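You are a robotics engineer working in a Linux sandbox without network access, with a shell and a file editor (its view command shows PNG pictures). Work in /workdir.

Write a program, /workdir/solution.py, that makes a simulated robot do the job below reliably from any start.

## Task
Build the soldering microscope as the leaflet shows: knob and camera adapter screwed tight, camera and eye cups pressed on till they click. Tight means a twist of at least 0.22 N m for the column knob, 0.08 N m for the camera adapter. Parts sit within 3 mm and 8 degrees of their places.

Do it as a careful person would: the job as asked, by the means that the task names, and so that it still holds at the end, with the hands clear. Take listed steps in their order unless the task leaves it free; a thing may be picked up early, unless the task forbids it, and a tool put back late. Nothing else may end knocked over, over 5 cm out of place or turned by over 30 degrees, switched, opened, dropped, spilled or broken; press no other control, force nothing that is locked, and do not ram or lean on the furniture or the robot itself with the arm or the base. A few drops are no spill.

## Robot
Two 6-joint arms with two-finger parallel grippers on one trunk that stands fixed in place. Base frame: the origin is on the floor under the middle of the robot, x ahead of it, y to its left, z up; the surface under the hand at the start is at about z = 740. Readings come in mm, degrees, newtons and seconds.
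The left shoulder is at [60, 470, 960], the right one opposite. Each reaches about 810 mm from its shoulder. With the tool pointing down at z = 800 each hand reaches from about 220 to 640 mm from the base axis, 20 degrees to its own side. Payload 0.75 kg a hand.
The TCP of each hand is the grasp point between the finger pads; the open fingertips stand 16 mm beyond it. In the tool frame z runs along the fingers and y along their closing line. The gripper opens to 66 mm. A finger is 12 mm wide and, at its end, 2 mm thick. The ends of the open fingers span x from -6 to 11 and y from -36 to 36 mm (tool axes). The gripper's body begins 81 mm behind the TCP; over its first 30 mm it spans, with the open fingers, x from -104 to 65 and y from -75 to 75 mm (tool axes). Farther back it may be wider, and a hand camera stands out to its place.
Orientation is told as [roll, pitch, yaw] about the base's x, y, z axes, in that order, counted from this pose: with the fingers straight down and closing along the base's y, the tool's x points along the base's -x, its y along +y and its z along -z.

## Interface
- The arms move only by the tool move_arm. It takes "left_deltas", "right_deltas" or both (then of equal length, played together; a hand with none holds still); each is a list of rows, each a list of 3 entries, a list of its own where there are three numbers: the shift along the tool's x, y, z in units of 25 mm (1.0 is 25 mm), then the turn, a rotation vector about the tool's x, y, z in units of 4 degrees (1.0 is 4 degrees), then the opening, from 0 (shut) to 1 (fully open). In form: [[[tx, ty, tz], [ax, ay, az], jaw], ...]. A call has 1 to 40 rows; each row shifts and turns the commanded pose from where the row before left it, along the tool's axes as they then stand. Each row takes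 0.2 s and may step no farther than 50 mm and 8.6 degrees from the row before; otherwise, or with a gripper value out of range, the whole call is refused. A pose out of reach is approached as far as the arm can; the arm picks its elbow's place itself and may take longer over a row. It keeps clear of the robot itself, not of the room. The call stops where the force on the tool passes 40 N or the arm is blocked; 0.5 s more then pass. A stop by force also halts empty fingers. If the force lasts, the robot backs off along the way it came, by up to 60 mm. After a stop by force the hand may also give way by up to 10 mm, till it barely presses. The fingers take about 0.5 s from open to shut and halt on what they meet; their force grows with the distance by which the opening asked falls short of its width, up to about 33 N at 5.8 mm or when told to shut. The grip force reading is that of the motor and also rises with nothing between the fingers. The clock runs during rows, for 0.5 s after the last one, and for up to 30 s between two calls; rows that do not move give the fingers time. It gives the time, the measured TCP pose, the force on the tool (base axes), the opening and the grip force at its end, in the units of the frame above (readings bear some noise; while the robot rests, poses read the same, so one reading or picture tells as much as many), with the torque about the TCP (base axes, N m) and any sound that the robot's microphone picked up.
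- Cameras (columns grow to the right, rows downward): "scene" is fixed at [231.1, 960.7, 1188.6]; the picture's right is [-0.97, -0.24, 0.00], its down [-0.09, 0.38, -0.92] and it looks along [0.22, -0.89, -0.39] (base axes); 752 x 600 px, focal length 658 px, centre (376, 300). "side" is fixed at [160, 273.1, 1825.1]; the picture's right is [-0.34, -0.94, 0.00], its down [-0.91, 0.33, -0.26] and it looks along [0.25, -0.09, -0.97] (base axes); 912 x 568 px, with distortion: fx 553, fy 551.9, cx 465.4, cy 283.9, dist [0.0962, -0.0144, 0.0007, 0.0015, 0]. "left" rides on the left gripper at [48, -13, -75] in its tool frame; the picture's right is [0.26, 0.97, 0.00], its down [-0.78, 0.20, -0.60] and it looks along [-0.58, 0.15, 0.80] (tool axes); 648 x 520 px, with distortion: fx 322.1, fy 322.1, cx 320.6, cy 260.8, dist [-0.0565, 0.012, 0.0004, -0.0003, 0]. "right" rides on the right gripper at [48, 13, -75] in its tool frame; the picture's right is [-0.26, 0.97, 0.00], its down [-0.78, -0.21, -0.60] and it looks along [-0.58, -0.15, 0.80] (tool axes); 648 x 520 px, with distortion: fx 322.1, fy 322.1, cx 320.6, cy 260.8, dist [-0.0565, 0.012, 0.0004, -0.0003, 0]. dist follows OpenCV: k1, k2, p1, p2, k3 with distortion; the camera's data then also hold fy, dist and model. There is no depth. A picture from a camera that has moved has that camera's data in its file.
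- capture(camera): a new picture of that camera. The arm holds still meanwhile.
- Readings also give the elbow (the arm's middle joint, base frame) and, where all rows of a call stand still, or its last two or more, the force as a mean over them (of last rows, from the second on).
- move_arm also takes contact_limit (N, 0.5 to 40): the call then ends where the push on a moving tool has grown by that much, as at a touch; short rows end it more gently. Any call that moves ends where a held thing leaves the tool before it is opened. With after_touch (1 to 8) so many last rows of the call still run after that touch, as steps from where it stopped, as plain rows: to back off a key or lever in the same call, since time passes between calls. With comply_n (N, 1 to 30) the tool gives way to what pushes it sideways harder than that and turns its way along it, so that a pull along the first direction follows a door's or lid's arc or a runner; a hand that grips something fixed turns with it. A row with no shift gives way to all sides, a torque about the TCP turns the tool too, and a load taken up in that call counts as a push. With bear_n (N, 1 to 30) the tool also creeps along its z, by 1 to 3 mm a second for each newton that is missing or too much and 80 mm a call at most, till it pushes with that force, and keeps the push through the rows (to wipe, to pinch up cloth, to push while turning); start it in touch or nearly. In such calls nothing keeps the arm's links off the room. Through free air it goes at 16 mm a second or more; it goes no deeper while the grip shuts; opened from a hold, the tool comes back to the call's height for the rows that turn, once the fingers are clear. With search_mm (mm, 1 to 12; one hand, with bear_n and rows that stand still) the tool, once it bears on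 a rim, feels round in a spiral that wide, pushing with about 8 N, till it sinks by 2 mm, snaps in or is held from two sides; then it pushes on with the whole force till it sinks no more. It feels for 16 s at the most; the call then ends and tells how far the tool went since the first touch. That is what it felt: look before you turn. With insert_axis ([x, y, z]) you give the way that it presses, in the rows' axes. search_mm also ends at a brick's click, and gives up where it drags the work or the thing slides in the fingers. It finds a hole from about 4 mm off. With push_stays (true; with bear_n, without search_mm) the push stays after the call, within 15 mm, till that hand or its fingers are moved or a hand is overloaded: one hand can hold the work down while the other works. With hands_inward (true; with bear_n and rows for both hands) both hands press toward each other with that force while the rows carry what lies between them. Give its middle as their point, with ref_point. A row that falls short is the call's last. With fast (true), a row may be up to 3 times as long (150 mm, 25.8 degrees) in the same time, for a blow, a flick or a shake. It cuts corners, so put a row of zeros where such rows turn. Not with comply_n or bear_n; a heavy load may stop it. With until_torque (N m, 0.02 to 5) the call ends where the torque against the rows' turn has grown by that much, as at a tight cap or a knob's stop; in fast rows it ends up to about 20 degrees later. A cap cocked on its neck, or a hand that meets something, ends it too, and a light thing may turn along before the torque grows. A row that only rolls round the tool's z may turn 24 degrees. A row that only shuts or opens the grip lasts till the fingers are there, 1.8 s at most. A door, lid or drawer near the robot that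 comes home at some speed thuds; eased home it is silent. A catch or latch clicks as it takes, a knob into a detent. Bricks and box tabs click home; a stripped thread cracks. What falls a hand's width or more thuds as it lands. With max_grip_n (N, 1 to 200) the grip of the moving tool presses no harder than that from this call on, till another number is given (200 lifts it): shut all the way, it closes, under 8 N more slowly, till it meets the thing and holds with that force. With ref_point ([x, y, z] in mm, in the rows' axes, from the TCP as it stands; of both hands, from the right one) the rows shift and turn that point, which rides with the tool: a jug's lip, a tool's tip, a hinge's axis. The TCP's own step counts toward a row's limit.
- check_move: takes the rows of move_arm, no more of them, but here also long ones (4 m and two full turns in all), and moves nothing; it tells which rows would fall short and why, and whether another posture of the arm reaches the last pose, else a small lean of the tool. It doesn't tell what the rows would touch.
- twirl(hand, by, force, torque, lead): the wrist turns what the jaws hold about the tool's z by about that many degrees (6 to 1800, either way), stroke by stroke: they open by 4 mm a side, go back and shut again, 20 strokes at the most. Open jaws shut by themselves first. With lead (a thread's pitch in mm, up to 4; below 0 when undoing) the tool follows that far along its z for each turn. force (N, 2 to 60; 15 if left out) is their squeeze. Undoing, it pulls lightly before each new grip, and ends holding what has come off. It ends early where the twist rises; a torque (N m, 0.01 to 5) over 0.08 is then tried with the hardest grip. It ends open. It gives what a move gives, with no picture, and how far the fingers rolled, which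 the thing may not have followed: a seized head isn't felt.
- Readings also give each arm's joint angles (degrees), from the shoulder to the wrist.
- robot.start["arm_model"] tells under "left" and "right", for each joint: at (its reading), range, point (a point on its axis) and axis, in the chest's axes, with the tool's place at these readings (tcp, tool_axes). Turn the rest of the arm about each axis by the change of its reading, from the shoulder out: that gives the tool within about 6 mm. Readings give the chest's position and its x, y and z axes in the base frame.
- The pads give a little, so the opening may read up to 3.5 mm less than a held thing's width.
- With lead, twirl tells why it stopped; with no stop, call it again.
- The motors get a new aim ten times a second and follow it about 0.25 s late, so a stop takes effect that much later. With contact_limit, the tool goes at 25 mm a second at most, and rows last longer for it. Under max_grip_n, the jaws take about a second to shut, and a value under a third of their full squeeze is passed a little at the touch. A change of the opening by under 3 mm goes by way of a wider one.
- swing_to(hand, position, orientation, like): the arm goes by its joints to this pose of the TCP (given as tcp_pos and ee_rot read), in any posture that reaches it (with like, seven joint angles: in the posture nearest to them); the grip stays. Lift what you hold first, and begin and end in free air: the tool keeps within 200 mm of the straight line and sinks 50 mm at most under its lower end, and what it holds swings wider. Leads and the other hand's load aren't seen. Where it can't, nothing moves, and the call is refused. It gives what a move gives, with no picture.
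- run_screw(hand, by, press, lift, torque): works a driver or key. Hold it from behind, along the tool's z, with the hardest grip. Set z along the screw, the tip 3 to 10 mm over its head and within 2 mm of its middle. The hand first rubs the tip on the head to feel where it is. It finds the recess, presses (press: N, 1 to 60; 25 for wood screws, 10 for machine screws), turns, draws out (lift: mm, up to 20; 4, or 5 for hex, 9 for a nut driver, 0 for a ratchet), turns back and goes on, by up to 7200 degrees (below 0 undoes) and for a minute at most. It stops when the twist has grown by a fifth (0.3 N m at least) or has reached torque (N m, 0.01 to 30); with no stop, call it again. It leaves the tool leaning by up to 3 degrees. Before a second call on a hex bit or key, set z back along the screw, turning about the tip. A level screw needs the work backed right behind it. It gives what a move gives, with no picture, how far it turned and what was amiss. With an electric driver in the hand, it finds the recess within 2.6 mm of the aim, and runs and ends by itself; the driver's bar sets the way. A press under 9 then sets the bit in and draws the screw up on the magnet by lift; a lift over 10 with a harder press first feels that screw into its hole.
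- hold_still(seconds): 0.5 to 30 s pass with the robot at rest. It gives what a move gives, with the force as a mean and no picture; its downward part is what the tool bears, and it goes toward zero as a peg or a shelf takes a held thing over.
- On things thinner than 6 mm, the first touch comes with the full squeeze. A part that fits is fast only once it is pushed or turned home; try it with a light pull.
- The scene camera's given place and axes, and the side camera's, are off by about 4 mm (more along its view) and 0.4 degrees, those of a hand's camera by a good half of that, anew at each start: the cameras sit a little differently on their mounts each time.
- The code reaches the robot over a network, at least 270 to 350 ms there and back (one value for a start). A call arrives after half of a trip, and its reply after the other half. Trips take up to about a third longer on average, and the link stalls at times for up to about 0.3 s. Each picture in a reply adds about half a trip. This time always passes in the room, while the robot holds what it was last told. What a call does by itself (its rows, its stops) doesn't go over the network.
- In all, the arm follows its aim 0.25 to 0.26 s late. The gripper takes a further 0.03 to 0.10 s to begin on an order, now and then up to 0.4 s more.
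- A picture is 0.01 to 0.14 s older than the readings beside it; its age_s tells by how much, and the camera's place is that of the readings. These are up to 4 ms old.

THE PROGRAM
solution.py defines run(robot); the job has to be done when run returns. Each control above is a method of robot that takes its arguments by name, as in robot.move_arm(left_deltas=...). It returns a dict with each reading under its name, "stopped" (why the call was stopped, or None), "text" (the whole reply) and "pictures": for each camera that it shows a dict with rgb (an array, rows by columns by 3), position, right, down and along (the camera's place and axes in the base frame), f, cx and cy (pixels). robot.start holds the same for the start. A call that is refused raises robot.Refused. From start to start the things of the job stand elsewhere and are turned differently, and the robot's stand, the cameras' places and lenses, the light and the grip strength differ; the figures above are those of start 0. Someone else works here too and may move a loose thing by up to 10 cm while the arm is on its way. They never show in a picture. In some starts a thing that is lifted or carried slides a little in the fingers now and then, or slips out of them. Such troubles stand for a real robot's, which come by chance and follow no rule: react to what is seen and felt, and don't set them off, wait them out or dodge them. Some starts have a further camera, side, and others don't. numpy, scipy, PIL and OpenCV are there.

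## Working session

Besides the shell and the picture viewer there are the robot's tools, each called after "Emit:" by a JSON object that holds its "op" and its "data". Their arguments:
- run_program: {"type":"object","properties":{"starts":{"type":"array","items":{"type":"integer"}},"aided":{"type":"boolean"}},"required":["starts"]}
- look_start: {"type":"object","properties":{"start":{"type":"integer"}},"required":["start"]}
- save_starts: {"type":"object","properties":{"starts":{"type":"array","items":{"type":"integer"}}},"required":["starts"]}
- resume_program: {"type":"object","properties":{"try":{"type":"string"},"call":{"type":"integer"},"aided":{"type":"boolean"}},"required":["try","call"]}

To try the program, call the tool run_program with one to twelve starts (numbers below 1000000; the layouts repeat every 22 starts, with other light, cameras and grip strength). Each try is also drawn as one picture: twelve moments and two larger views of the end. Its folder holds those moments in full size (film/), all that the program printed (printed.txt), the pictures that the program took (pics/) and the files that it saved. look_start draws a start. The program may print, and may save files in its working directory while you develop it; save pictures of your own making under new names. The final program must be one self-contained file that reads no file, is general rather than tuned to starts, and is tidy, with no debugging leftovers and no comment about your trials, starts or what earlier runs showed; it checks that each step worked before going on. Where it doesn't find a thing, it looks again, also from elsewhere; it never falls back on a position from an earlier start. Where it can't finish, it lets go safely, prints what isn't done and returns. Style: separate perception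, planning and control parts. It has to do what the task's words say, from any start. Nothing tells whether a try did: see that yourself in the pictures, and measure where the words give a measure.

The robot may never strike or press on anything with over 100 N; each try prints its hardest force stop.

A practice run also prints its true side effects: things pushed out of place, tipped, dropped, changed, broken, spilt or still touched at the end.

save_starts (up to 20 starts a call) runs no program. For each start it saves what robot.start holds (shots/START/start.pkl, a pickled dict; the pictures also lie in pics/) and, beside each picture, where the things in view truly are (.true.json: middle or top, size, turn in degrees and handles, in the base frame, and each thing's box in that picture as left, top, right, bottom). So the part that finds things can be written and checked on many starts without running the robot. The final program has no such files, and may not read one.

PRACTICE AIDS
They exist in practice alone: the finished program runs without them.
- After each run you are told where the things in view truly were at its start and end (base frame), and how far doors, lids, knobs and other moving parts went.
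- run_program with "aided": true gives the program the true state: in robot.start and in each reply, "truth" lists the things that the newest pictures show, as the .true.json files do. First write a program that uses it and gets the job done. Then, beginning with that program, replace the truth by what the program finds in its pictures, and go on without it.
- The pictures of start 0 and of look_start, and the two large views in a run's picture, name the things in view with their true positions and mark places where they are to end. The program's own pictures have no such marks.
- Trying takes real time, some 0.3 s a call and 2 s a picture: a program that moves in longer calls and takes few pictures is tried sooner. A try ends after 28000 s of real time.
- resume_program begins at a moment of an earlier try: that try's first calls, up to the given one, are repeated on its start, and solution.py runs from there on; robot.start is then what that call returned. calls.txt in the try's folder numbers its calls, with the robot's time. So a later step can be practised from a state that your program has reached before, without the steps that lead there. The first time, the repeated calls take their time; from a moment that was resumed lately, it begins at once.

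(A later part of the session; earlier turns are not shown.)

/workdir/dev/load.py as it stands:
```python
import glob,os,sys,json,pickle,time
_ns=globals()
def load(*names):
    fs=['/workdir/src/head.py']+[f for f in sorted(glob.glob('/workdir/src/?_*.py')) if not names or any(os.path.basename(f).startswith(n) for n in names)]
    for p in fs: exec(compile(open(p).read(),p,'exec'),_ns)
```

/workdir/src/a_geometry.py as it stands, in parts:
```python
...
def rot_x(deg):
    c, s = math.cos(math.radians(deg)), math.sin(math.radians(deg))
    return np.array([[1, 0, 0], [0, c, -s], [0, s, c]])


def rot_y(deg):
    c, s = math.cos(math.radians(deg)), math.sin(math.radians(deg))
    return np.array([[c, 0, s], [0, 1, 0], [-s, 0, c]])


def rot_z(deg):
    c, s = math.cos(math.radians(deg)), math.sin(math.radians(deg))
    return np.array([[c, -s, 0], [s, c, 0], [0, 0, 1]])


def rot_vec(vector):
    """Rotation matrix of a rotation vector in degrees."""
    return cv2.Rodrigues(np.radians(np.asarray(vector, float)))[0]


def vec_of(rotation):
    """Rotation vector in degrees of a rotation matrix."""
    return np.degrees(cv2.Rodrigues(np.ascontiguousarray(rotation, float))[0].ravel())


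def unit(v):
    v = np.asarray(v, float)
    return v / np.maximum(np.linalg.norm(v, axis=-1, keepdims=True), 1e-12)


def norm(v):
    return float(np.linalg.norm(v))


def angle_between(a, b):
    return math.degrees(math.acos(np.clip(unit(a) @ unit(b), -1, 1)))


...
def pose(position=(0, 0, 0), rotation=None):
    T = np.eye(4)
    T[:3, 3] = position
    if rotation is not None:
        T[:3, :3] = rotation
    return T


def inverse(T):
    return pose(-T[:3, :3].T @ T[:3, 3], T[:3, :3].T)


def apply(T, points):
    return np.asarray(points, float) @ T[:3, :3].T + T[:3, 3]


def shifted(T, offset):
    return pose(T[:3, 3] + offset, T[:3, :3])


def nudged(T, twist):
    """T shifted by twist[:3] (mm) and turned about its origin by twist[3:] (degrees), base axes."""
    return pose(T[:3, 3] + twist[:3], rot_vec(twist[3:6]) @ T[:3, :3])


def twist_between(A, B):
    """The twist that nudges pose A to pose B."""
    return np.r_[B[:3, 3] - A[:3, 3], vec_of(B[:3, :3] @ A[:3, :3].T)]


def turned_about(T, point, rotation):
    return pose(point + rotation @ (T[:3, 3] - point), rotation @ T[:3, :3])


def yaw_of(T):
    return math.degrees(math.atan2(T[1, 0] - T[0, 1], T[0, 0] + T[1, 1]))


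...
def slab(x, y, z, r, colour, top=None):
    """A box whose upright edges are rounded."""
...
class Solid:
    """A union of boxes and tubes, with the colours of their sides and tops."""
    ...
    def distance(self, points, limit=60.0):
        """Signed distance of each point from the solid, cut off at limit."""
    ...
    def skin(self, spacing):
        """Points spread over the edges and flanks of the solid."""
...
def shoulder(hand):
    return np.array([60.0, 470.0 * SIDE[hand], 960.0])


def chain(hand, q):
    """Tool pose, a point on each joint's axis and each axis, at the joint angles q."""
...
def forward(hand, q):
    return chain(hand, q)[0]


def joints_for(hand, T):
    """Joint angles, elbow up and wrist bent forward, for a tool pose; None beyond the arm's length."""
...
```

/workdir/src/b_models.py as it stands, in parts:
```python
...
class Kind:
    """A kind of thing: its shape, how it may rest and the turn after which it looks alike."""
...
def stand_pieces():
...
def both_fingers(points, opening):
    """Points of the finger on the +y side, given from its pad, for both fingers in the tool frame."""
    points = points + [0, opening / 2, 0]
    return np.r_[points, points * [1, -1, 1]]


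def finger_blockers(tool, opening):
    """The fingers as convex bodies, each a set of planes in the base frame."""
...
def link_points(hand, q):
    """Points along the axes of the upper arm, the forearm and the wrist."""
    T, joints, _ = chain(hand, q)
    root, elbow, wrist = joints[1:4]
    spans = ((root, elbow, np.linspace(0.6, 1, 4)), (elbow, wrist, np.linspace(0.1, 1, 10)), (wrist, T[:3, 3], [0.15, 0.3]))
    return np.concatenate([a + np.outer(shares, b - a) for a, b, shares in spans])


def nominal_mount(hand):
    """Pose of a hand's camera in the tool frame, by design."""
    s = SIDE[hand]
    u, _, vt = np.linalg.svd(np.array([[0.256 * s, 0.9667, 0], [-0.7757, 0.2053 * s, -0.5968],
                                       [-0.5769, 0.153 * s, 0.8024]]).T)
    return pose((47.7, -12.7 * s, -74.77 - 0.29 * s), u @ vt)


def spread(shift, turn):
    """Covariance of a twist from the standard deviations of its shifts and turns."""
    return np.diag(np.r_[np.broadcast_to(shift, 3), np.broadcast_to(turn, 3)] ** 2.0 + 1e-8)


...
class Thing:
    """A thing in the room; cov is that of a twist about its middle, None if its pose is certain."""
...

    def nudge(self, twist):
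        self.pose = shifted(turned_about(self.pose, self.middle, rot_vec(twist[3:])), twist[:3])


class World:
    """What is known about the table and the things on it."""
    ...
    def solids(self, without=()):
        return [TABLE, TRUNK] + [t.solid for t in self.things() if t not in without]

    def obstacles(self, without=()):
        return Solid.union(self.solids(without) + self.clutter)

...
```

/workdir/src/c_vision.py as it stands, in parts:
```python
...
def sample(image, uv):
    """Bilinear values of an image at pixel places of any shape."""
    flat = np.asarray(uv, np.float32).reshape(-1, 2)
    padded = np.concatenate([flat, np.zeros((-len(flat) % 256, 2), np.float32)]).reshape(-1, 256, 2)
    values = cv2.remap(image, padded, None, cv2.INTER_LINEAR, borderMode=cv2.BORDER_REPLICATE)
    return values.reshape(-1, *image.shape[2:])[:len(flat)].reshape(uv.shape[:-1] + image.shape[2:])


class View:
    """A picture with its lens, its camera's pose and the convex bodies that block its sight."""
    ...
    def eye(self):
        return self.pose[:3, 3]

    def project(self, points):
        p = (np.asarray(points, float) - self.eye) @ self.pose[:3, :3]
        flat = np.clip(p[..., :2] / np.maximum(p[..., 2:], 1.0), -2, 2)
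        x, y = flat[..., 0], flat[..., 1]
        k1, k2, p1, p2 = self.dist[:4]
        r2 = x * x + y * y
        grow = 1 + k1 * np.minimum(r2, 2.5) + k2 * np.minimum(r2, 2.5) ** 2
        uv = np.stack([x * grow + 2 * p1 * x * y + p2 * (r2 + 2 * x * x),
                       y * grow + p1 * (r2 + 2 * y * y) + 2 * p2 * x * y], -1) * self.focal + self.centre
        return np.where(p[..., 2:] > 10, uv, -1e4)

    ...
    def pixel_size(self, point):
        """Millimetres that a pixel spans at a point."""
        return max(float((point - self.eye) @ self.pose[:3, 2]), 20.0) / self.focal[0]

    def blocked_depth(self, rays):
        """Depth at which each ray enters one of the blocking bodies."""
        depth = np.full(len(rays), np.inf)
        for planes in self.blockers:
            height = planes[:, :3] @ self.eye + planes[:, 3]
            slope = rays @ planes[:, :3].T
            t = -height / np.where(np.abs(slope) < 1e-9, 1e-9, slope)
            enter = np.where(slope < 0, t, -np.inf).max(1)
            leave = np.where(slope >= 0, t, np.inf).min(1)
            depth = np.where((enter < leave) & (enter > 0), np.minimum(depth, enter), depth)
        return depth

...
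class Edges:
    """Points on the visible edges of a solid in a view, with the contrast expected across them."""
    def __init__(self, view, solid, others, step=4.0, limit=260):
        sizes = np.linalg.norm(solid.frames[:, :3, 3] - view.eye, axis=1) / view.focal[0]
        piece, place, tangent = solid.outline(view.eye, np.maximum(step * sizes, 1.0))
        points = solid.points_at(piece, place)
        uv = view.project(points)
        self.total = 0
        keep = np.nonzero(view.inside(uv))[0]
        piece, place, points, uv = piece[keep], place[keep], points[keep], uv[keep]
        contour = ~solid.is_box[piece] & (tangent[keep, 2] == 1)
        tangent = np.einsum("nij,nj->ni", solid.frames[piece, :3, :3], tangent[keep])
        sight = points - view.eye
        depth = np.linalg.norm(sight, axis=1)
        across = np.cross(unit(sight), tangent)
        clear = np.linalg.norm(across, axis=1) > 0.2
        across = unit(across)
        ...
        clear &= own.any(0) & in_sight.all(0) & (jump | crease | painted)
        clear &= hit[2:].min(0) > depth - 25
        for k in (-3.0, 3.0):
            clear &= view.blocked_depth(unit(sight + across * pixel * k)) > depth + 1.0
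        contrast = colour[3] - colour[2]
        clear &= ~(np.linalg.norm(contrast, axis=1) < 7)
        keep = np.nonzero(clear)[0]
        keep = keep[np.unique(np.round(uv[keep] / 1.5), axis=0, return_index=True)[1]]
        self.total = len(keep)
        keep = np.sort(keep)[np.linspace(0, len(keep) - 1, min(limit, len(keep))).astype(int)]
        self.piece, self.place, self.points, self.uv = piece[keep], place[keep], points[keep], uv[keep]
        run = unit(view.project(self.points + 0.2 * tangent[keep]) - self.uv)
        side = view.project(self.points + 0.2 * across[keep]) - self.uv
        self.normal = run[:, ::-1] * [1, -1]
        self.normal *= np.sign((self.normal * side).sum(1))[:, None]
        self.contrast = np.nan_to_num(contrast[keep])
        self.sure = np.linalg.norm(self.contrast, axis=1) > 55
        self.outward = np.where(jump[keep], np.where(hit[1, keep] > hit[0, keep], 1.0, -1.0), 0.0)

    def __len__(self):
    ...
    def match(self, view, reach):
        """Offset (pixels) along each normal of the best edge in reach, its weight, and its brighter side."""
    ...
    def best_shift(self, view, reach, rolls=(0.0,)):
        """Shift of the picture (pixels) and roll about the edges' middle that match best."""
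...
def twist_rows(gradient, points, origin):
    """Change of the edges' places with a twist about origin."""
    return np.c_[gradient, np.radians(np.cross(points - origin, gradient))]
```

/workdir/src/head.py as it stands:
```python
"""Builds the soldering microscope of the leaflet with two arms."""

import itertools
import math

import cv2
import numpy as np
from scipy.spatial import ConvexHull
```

```bash
cd /workdir; python3 - <<'E'
s=open('/workdir/src/c_vision.py').read()
s=s.replace('''    def project(self, points):''','''    def nudge(self, twist):
        self.pose = nudged(self.pose, twist)

    def project(self, points):''')
s=s.replace('''        """Depth at which each ray enters one of the blocking bodies."""
        depth = np.full(len(rays), np.inf)
        for planes in self.blockers:
            height = planes[:, :3] @ self.eye + planes[:, 3]
            slope = rays @ planes[:, :3].T
            t = -height / np.where(np.abs(slope) < 1e-9, 1e-9, slope)
''','''        """Depth at which each ray enters one of the blocking bodies, given as planes in the camera's frame."""
        depth, rays = np.full(len(rays), np.inf), rays @ self.pose[:3, :3]
        for planes in self.blockers:
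            slope = rays @ planes[:, :3].T
            t = -planes[:, 3] / np.where(np.abs(slope) < 1e-9, 1e-9, slope)
''')
s=s.replace('''        self.total = 0
''','').replace('''        self.total = len(keep)
''','')
s=s.replace('''        self.piece, self.place, self.points, self.uv = piece[keep], place[keep], points[keep], uv[keep]
        run = unit(view.project(self.points + 0.2 * tangent[keep]) - self.uv)
        side = view.project(self.points + 0.2 * across[keep]) - self.uv
        self.normal = run[:, ::-1] * [1, -1]
        self.normal *= np.sign((self.normal * side).sum(1))[:, None]
        self.contrast = np.nan_to_num(contrast[keep])
        self.sure = np.linalg.norm(self.contrast, axis=1) > 55
        self.outward = np.where(jump[keep], np.where(hit[1, keep] > hit[0, keep], 1.0, -1.0), 0.0)
''','''        self.piece, self.place = piece[keep], place[keep]
        self.set_points(view, points[keep], tangent[keep], across[keep], np.nan_to_num(contrast[keep]))

    def set_points(self, view, points, tangent, across, contrast):
        self.points, self.uv, self.contrast = points, view.project(points), contrast
        self.sure = np.linalg.norm(contrast, axis=1) > 55
        self.normal = unit(view.project(points + 0.2 * tangent) - self.uv)[:, ::-1] * [1, -1]
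        self.normal *= np.sign((self.normal * (view.project(points + 0.2 * across) - self.uv)).sum(1))[:, None]
''')
s+='''

class JoinedEdges(Edges):
    """An even choice of points from several sets of edges."""

    def __init__(self, sets, limit=220):
        total = sum(len(edges) for edges in sets)
        keep = np.linspace(0, total - 1, min(limit, total)).astype(int)
        for name in ("points", "uv", "normal", "contrast", "sure"):
            setattr(self, name, np.concatenate([getattr(edges, name) for edges in sets])[keep])


class FingerEdges(Edges):
    """The straight contours of the hand's own fingers, for a view whose pose is in the tool frame."""

    def __init__(self, view, opening):
        lines = ((TIP_FRONT, TIP_BACK, np.linspace(0.2, 0.8, 8)), (TIP_BACK, BACK_EDGE, np.linspace(0.04, 1, 30)),
                 (TIP_FRONT, FRONT_EDGE, np.linspace(0.05, 0.9, 24)))
        points = both_fingers(np.concatenate([a + np.outer(run, b - a) for a, b, run in lines]), opening)
        tangent = both_fingers(np.concatenate([np.tile(unit(b - a), (len(run), 1)) for a, b, run in lines]), 0)
        inside = both_fingers(np.tile([4.0, 2.0, 5.0], (len(points) // 2, 1)), opening)
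        self.set_points(view, points, tangent, unit(points - inside), np.full(points.shape, 100.0))


def robust_step(rows, offsets, weights, scales, information, pull):
    """Least squares that discounts far offsets, with a prior given as information and its pull."""
    step = np.zeros(len(pull))
    for share in (1.0, 0.7, 0.5):
        weighted = rows * (weights / (1 + ((offsets - rows @ step) / (share * scales)) ** 2) ** 2)[:, None]
        total = information + rows.T @ weighted
        step = np.linalg.solve(total, pull + weighted.T @ offsets)
    return step, total


def fit_mount(hand, sights):
    """Pose of a hand's camera in the tool frame, from (view, opening) pairs that show its fingers."""
    mount, information = nominal_mount(hand), np.linalg.inv(spread(2.5, 0.25))
    for reach in (0, 12, 8, 5, 3, 2, 2):
        blocks = []
        for view, opening in sights:
            kept, view.pose = view.pose, mount
            edges = FingerEdges(view, opening)
            if reach:
                offset, weight, _ = edges.match(view, reach)
            else:
                offset, weight = edges.normal @ edges.best_shift(view, 26)[0], 0.01
            rows = -twist_rows(edges.gradient(view), edges.points, view.eye)
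            blocks.append((rows, offset, weight * view.inside(edges.uv)))
            view.pose = kept
        pull = information @ twist_between(mount, nominal_mount(hand))
        rows, offsets, weights = (np.concatenate(column) for column in zip(*blocks))
        mount = nudged(mount, robust_step(rows, offsets, weights, reach or 60, information, pull)[0])
    return mount


class Fit:
    """Adjusts cameras and uncertain things till the things' edges lie on those of the pictures.

    A carried thing rides with the camera. `support` is the share of a thing's edge points that were found,
    `seen` their number.
    """

    def __init__(self, views, things, world, carried=None):
        self.views, self.things, self.world, self.carried = views, things, world, carried
        self.movers = [m for m in list(views) + list(things) if m.cov is not None]
        count = 6 * len(self.movers)
        self.prior, self.moved = np.eye(count + len(views)) / 0.2 ** 2, np.zeros(count + len(views))
        for mover in self.movers:
            self.prior[self.slot(mover), self.slot(mover)] = np.linalg.inv(mover.cov)
        self.cov = np.linalg.inv(self.prior)
        self.support, self.seen = dict.fromkeys(things, 0.0), dict.fromkeys(things, 0)

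    def slot(self, mover):
        index = 6 * self.movers.index(mover)
        return slice(index, index + 6)

    def cov_of(self, mover):
        return self.cov[self.slot(mover), self.slot(mover)]

    def sightings(self):
        """For each thing in each view: its edges and their change with the unknowns."""
        found = []
        for thing in self.things:
            solid, others = thing.solid, self.world.solids(without=[thing])
            for view in self.views:
                if view.inside(view.project(apply(thing.pose, thing.kind.skin[::5]))).any():
                    edges = Edges(view, solid, others)
                    if len(edges) > 8:
                        gradient, rows = edges.gradient(view), np.zeros((len(edges), len(self.moved)))
                        if thing is not self.carried and view.cov is not None:
                            rows[:, self.slot(view)] = -twist_rows(gradient, edges.points, view.eye)
                        if thing.cov is not None:
                            rows[:, self.slot(thing)] = twist_rows(gradient, edges.points, thing.middle)
                        found.append((view, thing, edges, rows))
        return found

    def doubt(self, rows):
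        """How far (pixels) edges may lie from where they are expected."""
        return 3.5 * math.sqrt(np.einsum("ni,ij,nj->n", rows, self.cov, rows).mean())

    def solve(self, blocks):
        rows, offsets, weights, scales = (np.concatenate([np.broadcast_to(b[k], b[0].shape[:1 + (k == 0)]) for b in blocks])
                                          for k in range(4))
        step, information = robust_step(rows, offsets, weights, scales, self.prior, -self.prior @ self.moved)
        self.cov = np.linalg.inv(information)
        self.moved[:6 * len(self.movers)] += step[:6 * len(self.movers)]
        for mover in reversed(self.movers):
            before = mover.pose
            mover.nudge(step[self.slot(mover)])
            if self.carried is not None and mover in self.views:
                self.carried.pose = mover.pose @ inverse(before) @ self.carried.pose
        return step

    def shift_roughly(self, groups):
        """Moves each group of sightings of one view as a whole to where it matches best."""
        blocks = []
        for group in groups:
            view, rows = group[0][0], np.concatenate([entry[3] for entry in group])
            reach = min(self.doubt(rows), 60.0)
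            if reach > 4:
                rolls = np.arange(-6, 6.1, 2) if reach > 25 and group[0][1].cov is None else (0.0,)
                chosen = JoinedEdges([entry[2] for entry in group])
                shift, roll = chosen.best_shift(view, reach, rolls)
                edges = JoinedEdges([entry[2] for entry in group], len(rows))
                motion = (edges.uv - chosen.uv.mean(0)) @ (rot_z(roll)[:2, :2].T - np.eye(2)) + shift
                blocks.append((rows, (edges.normal * motion).sum(1), 4 / len(rows) / max(1.5, reach / 12) ** 2, 1e3))
        if blocks:
            self.solve(blocks)
        return bool(blocks)

    def run(self, rough=True):
        found = self.sightings()
        if rough:
            groups = [[s for s in found if s[0] is view and s[1].cov is None] for view in self.views]
            if self.shift_roughly([group for group in groups if group]):
                found = self.sightings()
            if self.shift_roughly([[s] for s in found if s[1].cov is not None]):
                found = self.sightings()
        reaches = {(view, thing): min(self.doubt(rows) + 1, 12.0) for view, thing, _, rows in found}
        for round_ in range(7):
            if not found:
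                break
            blocks = []
            for view, thing, edges, rows in found:
                reach = max(reaches.get((view, thing), 2.0) * 0.65 ** round_, 2.0)
                offset, weight, brighter = edges.match(view, reach)
                rows[:, 6 * len(self.movers) + self.views.index(view)] = -brighter
                noise = math.hypot(0.5, 0.12 / view.pixel_size(thing.middle))
                blocks.append((rows, offset, weight * min(1.0, 70 / len(edges)) / noise ** 2, reach))
            step = self.solve(blocks)
            change = max(np.abs(block[0] @ step).mean() for block in blocks)
            if round_ == 6 or (round_ > 0 and change < 0.35 and max(block[3] for block in blocks) < 3):
                self.judge(found, blocks, step)
                break
            found = self.sightings()
        return self

    def judge(self, found, blocks, step):
        for (view, thing, _, _), (rows, offset, weight, _) in zip(found, blocks):
            close = np.abs(offset - rows @ step) < max(1.0, 0.45 / view.pixel_size(thing.middle))
            self.support[thing] += (close & (weight > 0)).sum()
            self.seen[thing] += len(offset)
        for thing in self.things:
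            self.support[thing] /= max(self.seen[thing], 1)


class Calibration:
    """Running estimate of how an arm's true tool pose differs from the one that its motors read.

    The unknowns: shift and tilt of the arm's foot, an offset for each joint, the sag of four joints under
    the arm's weight, an offset of the tool, and a rest that holds only near the latest picture.
    """

    DEVIATIONS = np.r_[12, 12, 5, 0.15, 0.15, 1.2, 1.2, 1.2, 2.5, 2.5, 2.5, 1, 1, 0.7, 0.7, [0.3] * 3, [0.15] * 3,
                       [0.5] * 3, [0.12] * 3]
    SHIFT, TILT, OFFSET, SAG, TOOL, REST = (slice(a, b) for a, b in ((0, 3), (3, 5), (5, 11), (11, 15), (15, 21), (21, 27)))

    def __init__(self, hand):
        self.hand, self.mount = hand, nominal_mount(hand)
        self.value, self.cov = np.zeros(len(self.DEVIATIONS)), np.diag(self.DEVIATIONS ** 2)
        self.latest = pose()

    def loads(self, q):
        """Gravity's torque on the joints that sag, each as a share of its greatest."""
        T, points, axes = chain(self.hand, q)
        hand = apply(T, (-10, 0, -115))
        fore = (points[2] + points[3]) / 2
        levers = np.array([(hand + fore + points[2]) / 3, (hand + fore) / 2, hand, hand]) - points[1:5]
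        return (axes[1:5, 1] * levers[:, 0] - axes[1:5, 0] * levers[:, 1]) / [480, 270, 85, 85]

    def nearness(self, T):
        gap = twist_between(self.latest, T)
        return math.exp(-(norm(gap[:3]) / 200) ** 2 - (norm(gap[3:]) / 30) ** 2)

    def foot(self):
        root = shoulder(self.hand)
        return shifted(turned_about(pose(), root, rot_vec(np.r_[self.value[self.TILT], 0])), self.value[self.SHIFT])

    def true_joints(self, q):
        q = q + self.value[self.OFFSET]
        q[1:5] += self.value[self.SAG] * self.loads(q)
        return q

    def tool(self, q):
        """True tool pose at the joint readings q."""
        T = self.foot() @ forward(self.hand, self.true_joints(q)) @ nudged(pose(), self.value[self.TOOL])
        return nudged(T, self.value[self.REST] * self.nearness(T))

    def joints(self, T):
        """Joint readings at which the tool truly has the pose T; None if it is out of reach."""
        T = nudged(T, -self.value[self.REST] * self.nearness(T))
        q = joints_for(self.hand, inverse(self.foot()) @ T @ inverse(nudged(pose(), self.value[self.TOOL])))
        if q is None:
            return None
        q[1:5] -= self.value[self.SAG] * self.loads(q)
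        return q - self.value[self.OFFSET]

    def place(self, view, q):
        """Gives a picture taken at q its camera's expected pose, and returns how that depends on the unknowns."""
        share, rest = self.nearness(self.tool(q)), self.REST
        self.latest = self.tool(q)
        self.value[rest] *= share
        self.cov[rest] *= share
        self.cov[:, rest] *= share
        self.cov[rest, rest] += np.diag(self.DEVIATIONS[rest] ** 2) * (1.01 - share ** 2)
        T = self.tool(q)
        view.pose = T @ self.mount
        _, points, axes = chain(self.hand, self.true_joints(q))

        def shifts(directions):
            return np.c_[directions, 0 * directions]

        def turns(directions, through):
            return np.c_[np.radians(np.cross(directions, view.eye - through)), directions]

        joints, own, base = turns(axes, points), T[:3, :3].T, np.eye(3)
        change = np.r_[shifts(base), turns(base[:2], points[0]), joints, joints[1:5] * self.loads(q)[:, None],
                       shifts(own), turns(own, T[:3, 3]), shifts(base), turns(base, T[:3, 3])].T
        view.cov = change @ self.cov @ change.T
        return change

    def learn(self, change, twist, prior, posterior):
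        """Takes in that a fit moved the camera by a twist and narrowed its covariance."""
        gain = self.cov @ change.T @ np.linalg.inv(prior)
        self.value += gain @ twist
        self.cov -= gain @ (prior - posterior) @ gain.T
'''
open('/workdir/src/c_vision.py','w').write(s)
E
cat > src/e_paths.py <<'E'
# ======================================================================================
# Planning: reach, clearance, routes and places to look from
# ======================================================================================

SAFE_LOW = np.array([-170.0, -60.0, 24.0, -165.0, 12.0, -165.0])
SAFE_HIGH = np.array([170.0, 67.0, 150.0, 165.0, 120.0, 165.0])
PARKED = np.array([-22.0, -8.0, 84.0, 0.0, 92.0, 0.0])
TRAVEL_GAP = 24.0


def aimed(hand, point, lean, swing_=0.0, roll=0.0):
    """Tool axes that lean away from the shoulder by `lean`, swung about the vertical and rolled."""
    away = point - shoulder(hand)
    return rot_z(math.degrees(math.atan2(away[1], away[0])) + swing_) @ rot_y(-lean) @ TOOL_DOWN @ rot_z(roll)


def awkwardness(q):
    """Cost of a posture near the arm's limits or near a stretched elbow or wrist."""
    room = np.minimum(q - SAFE_LOW, SAFE_HIGH - q)
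    return float((np.maximum(1 - room / [20, 6, 25, 70, 22, 60], 0) ** 2).sum())


class Space:
    """The room as one arm meets it, with its fingers at some opening and perhaps a load (points, tool frame)."""

    def __init__(self, calibration, obstacles, opening=FULL_OPENING, load=None):
        self.calibration, self.hand, self.obstacles = calibration, calibration.hand, obstacles
        self.fingers = both_fingers(FINGER_SKIN, opening)
        self.rough = np.concatenate([self.fingers[::3], BODY_SKIN] + ([] if load is None else [load[::2]]))

    def reach(self, T):
        """Joint readings for a tool pose, or None where the arm cannot take it with room to spare."""
        q = self.calibration.joints(T)
        return q if q is not None and (q > SAFE_LOW).all() and (q < SAFE_HIGH).all() else None

    def arm_gap(self, q, limit=40.0):
        return self.obstacles.distance(link_points(self.hand, q), limit + LINK_RADIUS).min() - LINK_RADIUS

    def gap(self, q, limit=40.0):
        """Least distance of the arm, the hand and its load from the obstacles."""
        points = apply(self.calibration.tool(q), self.rough)
        return min(self.obstacles.distance(points, limit).min(), self.arm_gap(q, limit))

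    def is_free(self, start, end, gaps):
        """Whether the joints' straight way keeps its distance; `gaps` is what the two ends leave."""
        travel = np.abs(end - start) @ [11, 11, 8, 2.5, 3.5, 2]
        done = 0.0
        while done < travel:
            need = min(TRAVEL_GAP, gaps[0] - 3 + 0.08 * done, gaps[1] - 3 + 0.08 * (travel - done))
            gap = self.gap(start + (end - start) * done / travel, 70.0)
            if gap < need:
                return False
            done += max(1.3 * (gap - need), 16.0)
        return True

    def withdrawn(self, q, rise, back):
        T = self.calibration.tool(q)
        inward = unit((shoulder(self.hand) - T[:3, 3]) * [1, 1, 0])
        return q if rise == back == 0 else self.calibration.joints(shifted(T, rise * UP + back * inward))

    def route(self, start, goal):
        """Joint postures from start to goal with free ways between them; None if there are none."""
        escapes = ((0, 0), (45, 0), (40, 45), (100, 50), (10, 100), (170, 110), (260, 190))

        def exits(q):
            own, found = self.gap(q), []
            for rise, back in escapes:
                via = self.withdrawn(q, rise, back)
                if via is not None and (via > JOINT_LOW + 2).all() and (via < JOINT_HIGH - 2).all() and via[4] > 6 \\
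                        and np.abs(via - q).max() < 75 and self.is_free(q, via, (own, TRAVEL_GAP + 3)):
                    found.append((math.hypot(rise, back), via, self.gap(via)))
            return found

        if self.is_free(start, goal, (self.gap(start), self.gap(goal))):
            return [start, goal]
        for a, b in sorted(itertools.product(exits(start), exits(goal)), key=lambda pair: pair[0][0] + pair[1][0]):
            if self.is_free(a[1], b[1], (a[2], b[2])):
                return [start, a[1], b[1], goal]
        return None

    def lookout(self, point, distance, direction, near):
        """A free posture, not far from `near`, whose camera sees a point clear of the fingers along some direction."""
        mount, options = self.calibration.mount, []
        sight = mount[:3, :3] @ unit([0, -0.36, 1])
        for lean, swing_, roll in itertools.product(range(-10, 71, 10), (-40, -20, 0, 20, 40), range(-120, 121, 30)):
            axes = aimed(self.hand, point, lean, swing_, roll)
            T = pose(point - axes @ (sight * distance + mount[:3, 3]), axes)
            q = joints_for(self.hand, T)
            if q is not None:
                cost = angle_between(axes @ sight, direction) / 12 + np.abs(q - near).sum() / 130 + awkwardness(q)
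                options.append((cost, len(options), T))
        for _, _, T in sorted(options)[:60]:
            q = self.reach(T)
            if q is not None and self.gap(q) > TRAVEL_GAP + 6:
                return q
        return None
E
sed -i 's/\\\\$/\\/' src/e_paths.py
cat > src/g_control.py <<'E'
# ======================================================================================
# Control: moving soft arms with friction to where they should be
# ======================================================================================

STILL = ([0.0, 0.0, 0.0], [0.0, 0.0, 0.0])
PLAY = np.array([0.25, 0.6, 0.48, 0.2, 0.14, 0.36])
STIFFNESS = np.array([1.2, 3.0, 3.3, 0.5, 0.45, 0.17])


class Setback(Exception):
    """A step went wrong in a way that another attempt may mend."""


def eased(length):
    """Shares of a way of `length` full rows at which rows end, with a gentle start and stop."""
    steps = np.array([0.4, 0.8] + [1.0] * max(math.ceil(length - 2.4), 0) + [0.7, 0.35, 0.15])
    return np.cumsum(steps) / steps.sum()


class Arm:
    """One arm with its gripper and camera.

    A joint stays put while its command lies within its play of it, and trails the command by that much while
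    it moves. `slack` is the command less the reading; leading each move by the play makes small moves exact.
    """

    def __init__(self, robot, hand):
        self.robot, self.hand = robot, hand
        self.calibration = Calibration(hand)
        self.play, self.slack, self.jaw = PLAY.copy(), np.zeros(6), 1.0
        self.held, self.in_hand = None, None
        self.read(robot.start)

    def settle_on(self, T):
        """Refines the coarse joint readings so that they give the finer reading of the tool's pose."""
        for _ in range(3):
            now, points, axes = chain(self.hand, self.q)
            change = np.c_[np.radians(np.cross(axes, now[:3, 3] - points)), 3 * axes]
            gap = twist_between(now, T) * [1, 1, 1, 3, 3, 3]
            self.q = self.q + np.linalg.solve(change @ change.T + 0.02 * np.eye(6), change @ gap)

    def read(self, reply):
        roll, pitch, yaw = reply[f"{self.hand}_ee_rot"]
        self.q = np.delete(np.array(reply[f"{self.hand}_joint angles"], float), 2)
        self.settle_on(pose(reply[f"{self.hand}_tcp_pos"], rot_z(yaw) @ rot_y(pitch) @ rot_x(roll) @ TOOL_DOWN))
        self.opening = float(reply[f"{self.hand}_opening"])
        self.force = np.array(reply[f"{self.hand}_wrist_force"], float)
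        self.torque = np.array(reply[f"{self.hand}_wrist_torque"], float)
        self.stopped, self.text = reply.get("stopped"), reply.get("text", "")

    @property
    def tool(self):
        return self.calibration.tool(self.q)

    def picture(self):
        """A new view from the hand's camera, whose pose is still the motors' reading."""
        view = View(self.robot.capture(camera=self.hand)["pictures"][self.hand])
        before = self.q
        self.settle_on(view.pose @ inverse(nominal_mount(self.hand)))
        self.slack = self.slack + before - self.q
        view.blockers = finger_blockers(inverse(self.calibration.mount), self.opening)
        return view

    def send(self, commands, rest=2, **options):
        """Plays commanded joint postures as rows, then some rows at rest."""
        rows, command = [], self.q + self.slack
        before = forward(self.hand, command)
        for command in commands:
            after = forward(self.hand, command)
            step = inverse(before) @ after
            turn = vec_of(step[:3, :3])
            count = max(1, math.ceil(norm(step[:3, 3]) / 48), math.ceil(norm(turn) / 8.3))
            rows += [((rot_vec(-turn * k / count) @ step[:3, 3] / (25 * count)).tolist(), (turn / (4 * count)).tolist())
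                     for k in range(count)]
            before = after
        rows = [[*row, self.jaw] for row in rows + [STILL] * rest]
        for first in range(0, len(rows), 40):
            self.read(self.robot.move_arm(**{f"{self.hand}_deltas": rows[first:first + 40]}, **options))
            if self.stopped:
                break
        self.slack = np.zeros(6) if self.stopped else command - self.q
        if self.held is not None:
            self.held.pose = self.tool @ self.in_hand

    def lead(self, postures):
        """For each posture in turn, the slack with which each joint gets there; a joint at rest is eased."""
        slacks, before, slack = [], self.q, np.clip(self.slack, -self.play, self.play)
        for q in postures:
            moving = np.abs(q - before) > 0.004
            slack = np.where(moving, np.sign(q - before) * self.play, np.clip(slack, -0.6 * self.play, 0.6 * self.play))
            slacks.append(slack)
            before = np.where(moving, q, before)
        return np.array(slacks)

    def follow(self, postures, **options):
        """Moves through joint postures in free air, and learns the joints' play from short moves."""
        start, old, slacks = self.q, self.slack, self.lead(postures)
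        self.send(np.array(postures) + slacks, **options)
        if self.stopped:
            return
        way = np.sign(slacks[-1]) * (np.abs(slacks[-1]) >= self.play)
        if np.abs(postures[-1] - start).max() < 4:
            excess = (self.q - postures[-1]) * way * (np.abs(slacks[-1] - old) > 0.9 * self.play)
            self.play = np.clip(self.play - 0.25 * excess, 0.5 * PLAY, 1.5 * PLAY)
        arrived = (way != 0) & ((self.q - start) * way > 0.04) | (np.abs(postures[-1] - start) > 4) & (way != 0)
        self.slack = np.where(arrived, way * self.play, np.clip(self.slack, -self.play, self.play))

    def travel(self, corners_, pace=1.0):
        """Moves through the corners of a route, straight in joint space between them."""
        dense = np.concatenate([np.linspace(a, b, 12, endpoint=False) for a, b in zip(corners_, corners_[1:])]
                               + [corners_[-1][None]])
        tools = [forward(self.hand, q) for q in dense]
        steps = np.array([twist_between(a, b) for a, b in zip(tools, tools[1:])])
        rows = np.max([np.linalg.norm(steps[:, :3], axis=1) / 36, np.linalg.norm(steps[:, 3:], axis=1) / 7,
                       np.abs(np.diff(dense, axis=0)).max(1) / 8], 0) / pace
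        length = np.r_[0, np.cumsum(rows + 1e-9)]
        places = eased(length[-1]) * length[-1]
        self.follow(np.array([np.interp(places, length, column) for column in dense.T]).T)

    def postures_along(self, poses):
        """Joint readings for true tool poses that lead on from where the tool is."""
        here = self.calibration.joints(self.tool)
        postures = [self.calibration.joints(T) for T in poses]
        if here is None or any(q is None for q in postures):
            raise Setback(f"the {self.hand} arm cannot reach that far")
        return np.array(postures) + (self.q - here if np.abs(self.q - here).max() < 1 else 0)

    def line(self, goal, step):
        """Tool poses on the straight way to a goal, at most `step` mm apart."""
        start = self.tool
        twist = twist_between(start, goal)
        length = max(norm(twist[:3]), 4 * norm(twist[3:])) / step
        shares = eased(length) if length > 2 else np.array([0.45, 0.85, 1.0])
        return [nudged(start, twist * share) for share in shares]

    def glide(self, goal, step=14.0, **options):
        """Moves the tool straight to a pose through free air."""
        self.follow(self.postures_along(self.line(goal, step)), **options)

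    def reach(self, goal, within=0.5, tries=5, point=(0, 0, 0)):
        """Corrects the tool's pose till a point of it is within so many mm of where the goal has it."""
        for _ in range(tries):
            tool = self.tool
            if norm(apply(tool, point) - apply(goal, point)) < within and norm(twist_between(tool, goal)[3:]) < 0.25 + within / 2:
                return True
            target = self.postures_along([goal])[0]
            _, points, axes = chain(self.hand, self.q)
            lever = np.maximum(np.linalg.norm(np.cross(axes, apply(tool, point) - points), axis=1), 60)
            target = np.where(np.radians(np.abs(target - self.q)) * lever < 0.3 * within, self.q, target)
            count = max(2, math.ceil(norm(twist_between(tool, goal)[:3]) / 6) + 1)
            self.follow([self.q + (target - self.q) * (1 - (1 - k / count) ** 2) for k in range(1, count + 1)])
        return False

    def set_jaw(self, opening, rest=3, **options):
        self.jaw = float(np.clip(opening / FULL_OPENING, 0, 1))
        self.send([], rest=rest, **options)
E
grep -n '\\' src/e_paths.py
```

```text
69:                if via is not None and (via > JOINT_LOW + 2).all() and (via < JOINT_HIGH - 2).all() and via[4] > 6 \
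```

```bash
cd /workdir; cat > src/d_detect.py <<'E'
# ======================================================================================
# Perception: finding the mat and the parts
# ======================================================================================


def is_green(colours):
    r, g, b = np.moveaxis(colours, -1, 0)
    return (g > 1.35 * r) & (g > 1.03 * b) & (g < 1.7 * b) & (g > 45)


def table_grid(spacing, z):
    """Points over the part of the table that the arms can reach: (x, y, 3)."""
    x, y = np.meshgrid(np.arange(190, 900, spacing), np.arange(-880, 760, spacing), indexing="ij")
    return np.stack([x, y, np.full(x.shape, z)], -1).astype(float)


def find_mat(views):
    """Pose of the mat, and so of the stand on it, from the green in some views; None if there is too little."""
    spacing = 5.0
    grid = table_grid(spacing, TABLE_Z + MAT_TOP)
    votes = np.zeros(grid.shape[:2], np.float32)
    for view in views:
        uv = view.project(grid)
        colours = sample(view.image, uv)
        votes += view.inside(uv) * np.where(is_green(colours), 1.0, -1.0 * (colours.sum(-1) > 300))
    axis = np.arange(-450, 451, spacing)
    around = np.stack(np.meshgrid(axis, axis, indexing="ij"), -1)
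    best = (40000 / spacing ** 2, None)
    for yaw in np.arange(-40, 40.1, 2):
        x, y = np.moveaxis(around @ rot_z(yaw)[:2, :2], -1, 0)
        shape = (x > MAT_X[0]) & (x < MAT_X[1]) & (np.abs(y) < MAT_Y) & ~((x > -87) & (x < 131) & (np.abs(y) < 84))
        score = cv2.filter2D(votes, -1, shape.astype(np.float32), borderType=cv2.BORDER_CONSTANT)
        if score.max() > best[0]:
            best = (score.max(), pose(grid.reshape(-1, 3)[score.argmax()] - MAT_TOP * UP, rot_z(yaw)))
    return best[1]
E
cat > src/h_task.py <<'E'
# ======================================================================================
# The job: looking round, and building step by step
# ======================================================================================


class Workshop:
    """The two arms and what they know of the table; one arm works while the other is parked."""

    def __init__(self, robot):
        self.robot, self.world = robot, World()
        self.arms = {hand: Arm(robot, hand) for hand in HANDS}

    def space(self, arm, without=()):
        """The room as an arm meets it now."""
        load = None if arm.held is None else apply(arm.in_hand, arm.held.kind.skin)
        obstacles = self.world.obstacles([arm.held, *without])
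        return Space(arm.calibration, obstacles, max(arm.opening, arm.jaw * FULL_OPENING), load)

    def go(self, arm, q):
        """Takes an arm to a joint posture by a free route."""
        route = self.space(arm).route(arm.q, q)
        if route is None:
            raise Setback(f"the {arm.hand} arm finds no free way")
        arm.travel(route, pace=1.0 if arm.held is None else 0.75)
        if arm.stopped:
            raise Setback(f"the {arm.hand} arm was stopped on its way: {arm.stopped}")

    def park(self, arm):
        if np.abs(arm.q - PARKED).max() > 6:
            self.go(arm, PARKED)

    def take_arm(self, hand):
        """The arm of that side, with the other one out of its way."""
        self.park(self.arms[OTHER[hand]])
        return self.arms[hand]

    def fixed_views(self, fresh=False):
        names = [name for name in self.robot.start["pictures"] if name not in HANDS]
        return [View((self.robot.capture(camera=name) if fresh else self.robot.start)["pictures"][name]) for name in names]

    def look(self, arm, things=()):
        """Takes a picture, and fits the hand's camera and the given things to it."""
        view = arm.picture()
        return view, self.interpret(arm, view, arm.q, things)

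    def interpret(self, arm, view, q, things=()):
        calibration, world = arm.calibration, self.world
        change = calibration.place(view, q)
        expected, landmarks = view.pose, [world.mat, world.stand]
        if arm.held is not None:
            arm.held.pose = calibration.tool(q) @ arm.in_hand
        fit = Fit([view], landmarks + list(things), world, arm.held if arm.held in things else None).run()
        found = sum(fit.support[mark] * fit.seen[mark] for mark in landmarks)
        view.is_placed = found > max(25, 0.5 * sum(fit.seen[mark] for mark in landmarks))
        if view.is_placed:
            calibration.learn(change, twist_between(expected, view.pose), view.cov, fit.cov_of(view))
            view.cov = fit.cov_of(view)
        return fit

    def locate_stand(self):
        """Finds the mat with the stand on it; its pose then anchors everything else."""
        views = self.fixed_views()
        where = find_mat(views)
        if where is None:
            raise Setback("the mat is not in sight")
        both = Thing(Kind("mat and stand", slab(MAT_X, (-MAT_Y, MAT_Y), (0, MAT_TOP), 8, BROWN, GREEN) + stand_pieces()),
                     where, spread((8, 8, 0), (0, 0, 1.5)))
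        Fit(views, [both], self.world).run()
        self.world.mat.pose = self.world.stand.pose = both.pose

    def survey(self):
        """Looks over the whole table with both hands; returns the views."""
        world = self.world
        behind = apply(world.stand.pose, (COLUMN_X + 90, 0, 0))[0]
        world.clutter = [Solid.of(box((190, 1300), (-1200, 1200), (TABLE_Z, TABLE_Z + 85), WOOD)
                                  + box((behind, 1300), (-1200, 1200), (TABLE_Z, TABLE_Z + 280), WOOD))]
        middle, views = world.stand.pose[1, 3], []
        for hand in HANDS:
            arm, side = self.take_arm(hand), SIDE[hand]
            spots = [((500, middle + 40 * side), 360), ((450, middle), 330)]
            for row, y in enumerate(np.arange(middle * side + 60, 620 - 130 * side, 150) * side):
                spots += [((x, y), 250 + (x - 330) / 8) for x in (330, 500, 670)[::1 - 2 * (row % 2)]]
            shots = []
            for index, ((x, y), distance) in enumerate(spots):
                point = np.array([x, y, TABLE_Z + 15])
                direction = unit(point - shoulder(hand)) * [0.5, 0.5, 0] + rot_z(140 * index) @ [0.25, 0, -1]
                q = self.space(arm).lookout(point, distance, direction, arm.q)
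                if q is not None:
                    self.go(arm, q)
                    shots.append((arm.picture(), arm.q))
            arm.calibration.mount = fit_mount(hand, [(view, arm.opening) for view, _ in shots[::3]])
            for view, q in shots:
                view.blockers = finger_blockers(inverse(arm.calibration.mount), arm.opening)
                self.interpret(arm, view, q)
            views += [view for view, _ in shots]
        return views
E
cat > dev/rec.py <<'E'
# dev-only: records calls, replays them offline
import pickle,time,glob,json,cv2,numpy as np,os
class Rec:
    def __init__(s,robot): s._r=robot; s.start=robot.start; s.Refused=robot.Refused; s.log=[('start',{},s._strip(robot.start),0)]; s.t=0
    def _strip(s,r):
        o={k:v for k,v in r.items() if k!='pictures'}
        o['pictures']={c:{**p,'rgb':cv2.imencode('.png',np.asarray(p['rgb']),[cv2.IMWRITE_PNG_COMPRESSION,1])[1]} for c,p in (r.get('pictures') or {}).items()}
        with open('log.pk','ab') as f: pickle.dump((getattr(s,'_last',('start',{})),o),f)
        return None
    def __getattr__(s,n):
        f=getattr(s._r,n)
        def g(**k):
            t=time.time(); r=f(**k); s.t+=time.time()-t; s._last=(n,k); s.log.append((n,time.time()-t,s._strip(r))); return r
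        return g
def readlog(d,pics=True):
    out=[]
    with open(d+'/log.pk','rb') as f:
        while True:
            try: (n,k),r=pickle.load(f)
            except EOFError: return out
            out.append((n,k,r))
def unpack(r): return {**r,'pictures':{c:{**p,'rgb':cv2.imdecode(p['rgb'],1)} for c,p in r['pictures'].items()}}
class End(BaseException): pass
class Replay:
    class Refused(Exception): pass
    def __init__(s,d,i=0): s.L=readlog(d); s.start=unpack(s.L[0][2]); s.i=i
    def __getattr__(s,n):
        def g(**k):
            j=s.i+1
            if n=='capture':
                while j<len(s.L) and s.L[j][0]!='capture': j+=1
            elif j<len(s.L) and s.L[j][0]=='capture': return unpack([l for l in s.L[:j] if l[0]!='capture'][-1][2])
            if j>=len(s.L): raise End()
            s.i=j; return unpack(s.L[j][2])
        return g
E
cat > solution.py <<'E'
import os; os.environ['OMP_NUM_THREADS']='1'; os.environ['OPENBLAS_NUM_THREADS']='1'
import sys; sys.path.insert(0,'/workdir/dev')
import load as L; L.load(); globals().update({k:v for k,v in L._ns.items() if not k.startswith('_')})
from rec import Rec
cv2.setNumThreads(1)
np.set_printoptions(precision=2,suppress=True,linewidth=200)
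def run(robot):
    rb=Rec(robot); f=open('out.txt','w'); P=lambda *a:print(*a,file=f,flush=True)
    w=Workshop(rb); t=time.time(); w.locate_stand(); P(w.world.stand.pose[:3,3],yaw_of(w.world.stand.pose))
    views=w.survey(); P(len(views),[int(v.is_placed) for v in views],'real',time.time()-t,'calls',rb.t,'cpu',time.process_time())
    for h in HANDS: P(h,w.arms[h].calibration.value)
    rng=np.random.default_rng(0)
    for h in HANDS:
        arm=w.take_arm(h)
        for k in range(4):
            p=apply(w.world.stand.pose,(rng.uniform(-80,20),SIDE[h]*rng.uniform(90,140),rng.uniform(170,260))); T=pose(p,aimed(h,p,rng.uniform(30,50),rng.uniform(-20,20)))
            q=w.space(arm).reach(shifted(T,[0,0,25]))
            if q is None or w.space(arm).reach(T) is None: continue
            w.go(arm,q); P('go',twist_between(arm.calibration.tool(q),arm.tool)); arm.glide(T,6); P(' glide',twist_between(T,arm.tool))
            for i in range(5):
                if arm.reach(T,0.4,1): break
                P('  fix',twist_between(T,arm.tool),arm.play)
            G=shifted(T,[0,0,-12]); arm.glide(G,3); P(' down',twist_between(G,arm.tool))
    P([(n,round(t,1)) for n,t,_ in rb.log[-30:]])
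E
OMP_NUM_THREADS=1 python3 - <<'E'
import sys; sys.path.insert(0,'/workdir/dev')
import load as L; L.load(); globals().update({k:v for k,v in L._ns.items() if not k.startswith('_')})
np.set_printoptions(precision=1,suppress=True,linewidth=200)
class R: pass
for n in list(range(22)):
    r=R(); r.start=pickle.load(open(f'/workdir/shots/{n}/start.pkl','rb')); out=[]
    for drop in (0,1):
        if drop: del r.start['pictures']['side']
        w=Workshop(r); t=time.time(); w.locate_stand(); T=w.world.stand.pose; out.append(np.r_[T[:2,3],yaw_of(T)])
    print(n,*out,round(time.time()-t,2))
E
```

```text
0 [504.1  40.1  -0.1] [504.6  39.4  -0.1] 1.19
1 [502.9  39.8   0.2] [502.   39.4   0.2] 1.11
2 [503.6 -58.3   0. ] [505.7 -52.8   0. ] 1.14
3 [ 551.4 -114.4   -0. ] [ 544.7 -119.    -0.4] 1.19
4 [498.3 -60.   -0.1] [497.  -58.8  -0.1] 1.28
5 [504.1  35.3   0.1] [501.6  32.6   0.2] 1.18
6 [ 501.9 -112.3    0.2] [ 498.  -108.4    0.4] 1.05
7 [450.4  41.   -0.1] [449.7  42.2  -0.1] 1.21
8 [ 452.2 -210.7    0.1] [ 451.2 -215.4    0.1] 0.99
9 [453.5 -11.2   0.1] [458.1 -17.2   0.3] 1.45
10 [499.7  38.7   0.2] [499.   33.8   0.2] 1.2
11 [ 452.  -108.9    0. ] [ 451.6 -107.3    0. ] 1.31
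12 [403.2 -11.7  -0.1] [401.1 -18.8  -0.3] 1.26
13 [ 454.3 -109.8    0. ] [ 449.9 -112.1    0.2] 1.02
14 [502.7  42.2   0. ] [502.1  44.   -0. ] 1.2
15 [502.4  38.6   0.1] [501.2  39.4   0.1] 1.25
16 [551.2  38.8   0. ] [554.9  39.    0.2] 1.21
17 [498.  -64.1  -0. ] [496.4 -69.9  -0.1] 1.07
18 [ 455.  -113.2    0.1] [ 457.8 -113.7    0.3] 1.18
19 [ 447.3 -116.5    0.1] [ 449.5 -118.9    0.1] 1.41
20 [505.6  36.7   0.1] [503.   38.6   0.1] 1.3
21 [ 550.6 -113.1    0.1] [ 536.1 -101.     0.6] 0.95
```

Emit:
{"op": "run_program", "data": {"starts": [0,13]}}

```text
start 0: the program ran to its end; ended at 267 s after 121 calls; force stops 0; side effects: none; picture: runs/008_start0/film.png
truly, at the start (base frame, mm): blue stage plate middle [357.0, 371.0, 753.0], turned 28.0 degrees; stage clip middle [332.0, 176.0, 751.0], turned 105.0 degrees; stage clip middle [326.0, 295.0, 757.0], turned -107.0 degrees; yellow spot lamp middle [375.0, 21.0, 782.0], turned -38.0 degrees; yellow spot lamp middle [478.0, -109.0, 782.0], turned 167.0 degrees; ring light middle [560.0, 255.0, 761.0], turned -90.0 degrees; red guard lens middle [508.0, -192.0, 758.0], turned -90.0 degrees; brass spacer sleeve middle [522.0, -314.0, 760.0], turned 173.0 degrees; focus arm middle [528.0, 455.0, 770.0], turned 8.0 degrees; black column washer middle [372.0, -222.0, 758.0], turned -90.0 degrees; zoom body middle [693.0, -143.0, 779.0], turned -169.0 degrees; prism head middle [642.0, -252.0, 781.0], turned -5.0 degrees; eyepiece middle [360.0, 113.0, 773.0], turned 1.0 degrees; eyepiece middle [317.0, -50.0, 764.0], turned -147.0 degrees; column knob middle [411.0, -140.0, 761.0], turned -156.0 degrees; camera adapter middle [574.0, -96.0, 768.0], turned -129.0 degrees
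truly, at the end (base frame, mm): blue stage plate middle [357.0, 371.0, 753.0], turned 28.0 degrees; stage clip middle [332.0, 176.0, 751.0], turned 105.0 degrees; stage clip middle [326.0, 295.0, 757.0], turned -107.0 degrees; yellow spot lamp middle [375.0, 21.0, 782.0], turned -38.0 degrees; yellow spot lamp middle [478.0, -109.0, 782.0], turned 167.0 degrees; ring light middle [560.0, 255.0, 761.0], turned -90.0 degrees; red guard lens middle [508.0, -192.0, 758.0], turned -90.0 degrees; brass spacer sleeve middle [522.0, -314.0, 760.0], turned 173.0 degrees; focus arm middle [528.0, 455.0, 770.0], turned 8.0 degrees; black column washer middle [372.0, -222.0, 758.0], turned -90.0 degrees; zoom body middle [693.0, -143.0, 779.0], turned -169.0 degrees; prism head middle [642.0, -252.0, 781.0], turned -5.0 degrees; eyepiece middle [360.0, 113.0, 773.0], turned 1.0 degrees; eyepiece middle [317.0, -50.0, 764.0], turned -147.0 degrees; column knob middle [411.0, -140.0, 761.0], turned -156.0 degrees; camera adapter middle [574.0, -96.0, 768.0], turned -129.0 degrees

start 13: the program ran to its end; ended at 245 s after 108 calls; force stops 0; side effects: none; picture: runs/008_start13/film.png
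truly, at the start (base frame, mm): blue stage plate middle [328.0, 231.0, 753.0], turned -63.0 degrees; stage clip middle [386.0, 118.0, 757.0], turned -75.0 degrees; stage clip middle [274.0, 4.0, 748.0], turned 161.0 degrees; yellow spot lamp middle [411.0, 32.0, 782.0], turned 166.0 degrees; yellow spot lamp middle [320.0, -199.0, 782.0], turned -65.0 degrees; ring light middle [510.0, 105.0, 761.0], turned -90.0 degrees; red guard lens middle [717.0, -356.0, 750.0], turned 169.0 degrees; brass spacer sleeve middle [280.0, -471.0, 757.0], turned 122.0 degrees; focus arm middle [457.0, 278.0, 771.0], turned -162.0 degrees; black column washer middle [322.0, -372.0, 758.0], turned -90.0 degrees; zoom body middle [401.0, -296.0, 788.0], turned -134.0 degrees; prism head middle [571.0, -502.0, 781.0], turned -2.0 degrees; eyepiece middle [643.0, -285.0, 764.0], turned 95.0 degrees; eyepiece middle [293.0, -568.0, 764.0], turned 4.0 degrees; column knob middle [576.0, -301.0, 761.0], turned -109.0 degrees; camera adapter middle [493.0, -366.0, 768.0], turned 2.0 degrees
truly, at the end (base frame, mm): blue stage plate middle [328.0, 231.0, 753.0], turned -63.0 degrees; stage clip middle [386.0, 118.0, 757.0], turned -75.0 degrees; stage clip middle [274.0, 4.0, 748.0], turned 161.0 degrees; yellow spot lamp middle [411.0, 32.0, 782.0], turned 166.0 degrees; yellow spot lamp middle [320.0, -199.0, 782.0], turned -65.0 degrees; ring light middle [510.0, 105.0, 761.0], turned -90.0 degrees; red guard lens middle [717.0, -356.0, 750.0], turned 169.0 degrees; brass spacer sleeve middle [280.0, -471.0, 757.0], turned 122.0 degrees; focus arm middle [457.0, 278.0, 771.0], turned -162.0 degrees; black column washer middle [322.0, -372.0, 758.0], turned -90.0 degrees; zoom body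 middle [401.0, -296.0, 788.0], turned -134.0 degrees; prism head middle [571.0, -502.0, 781.0], turned -2.0 degrees; eyepiece middle [643.0, -285.0, 764.0], turned 95.0 degrees; eyepiece middle [293.0, -568.0, 764.0], turned 4.0 degrees; column knob middle [576.0, -301.0, 761.0], turned -109.0 degrees; camera adapter middle [493.0, -366.0, 768.0], turned 2.0 degrees
```

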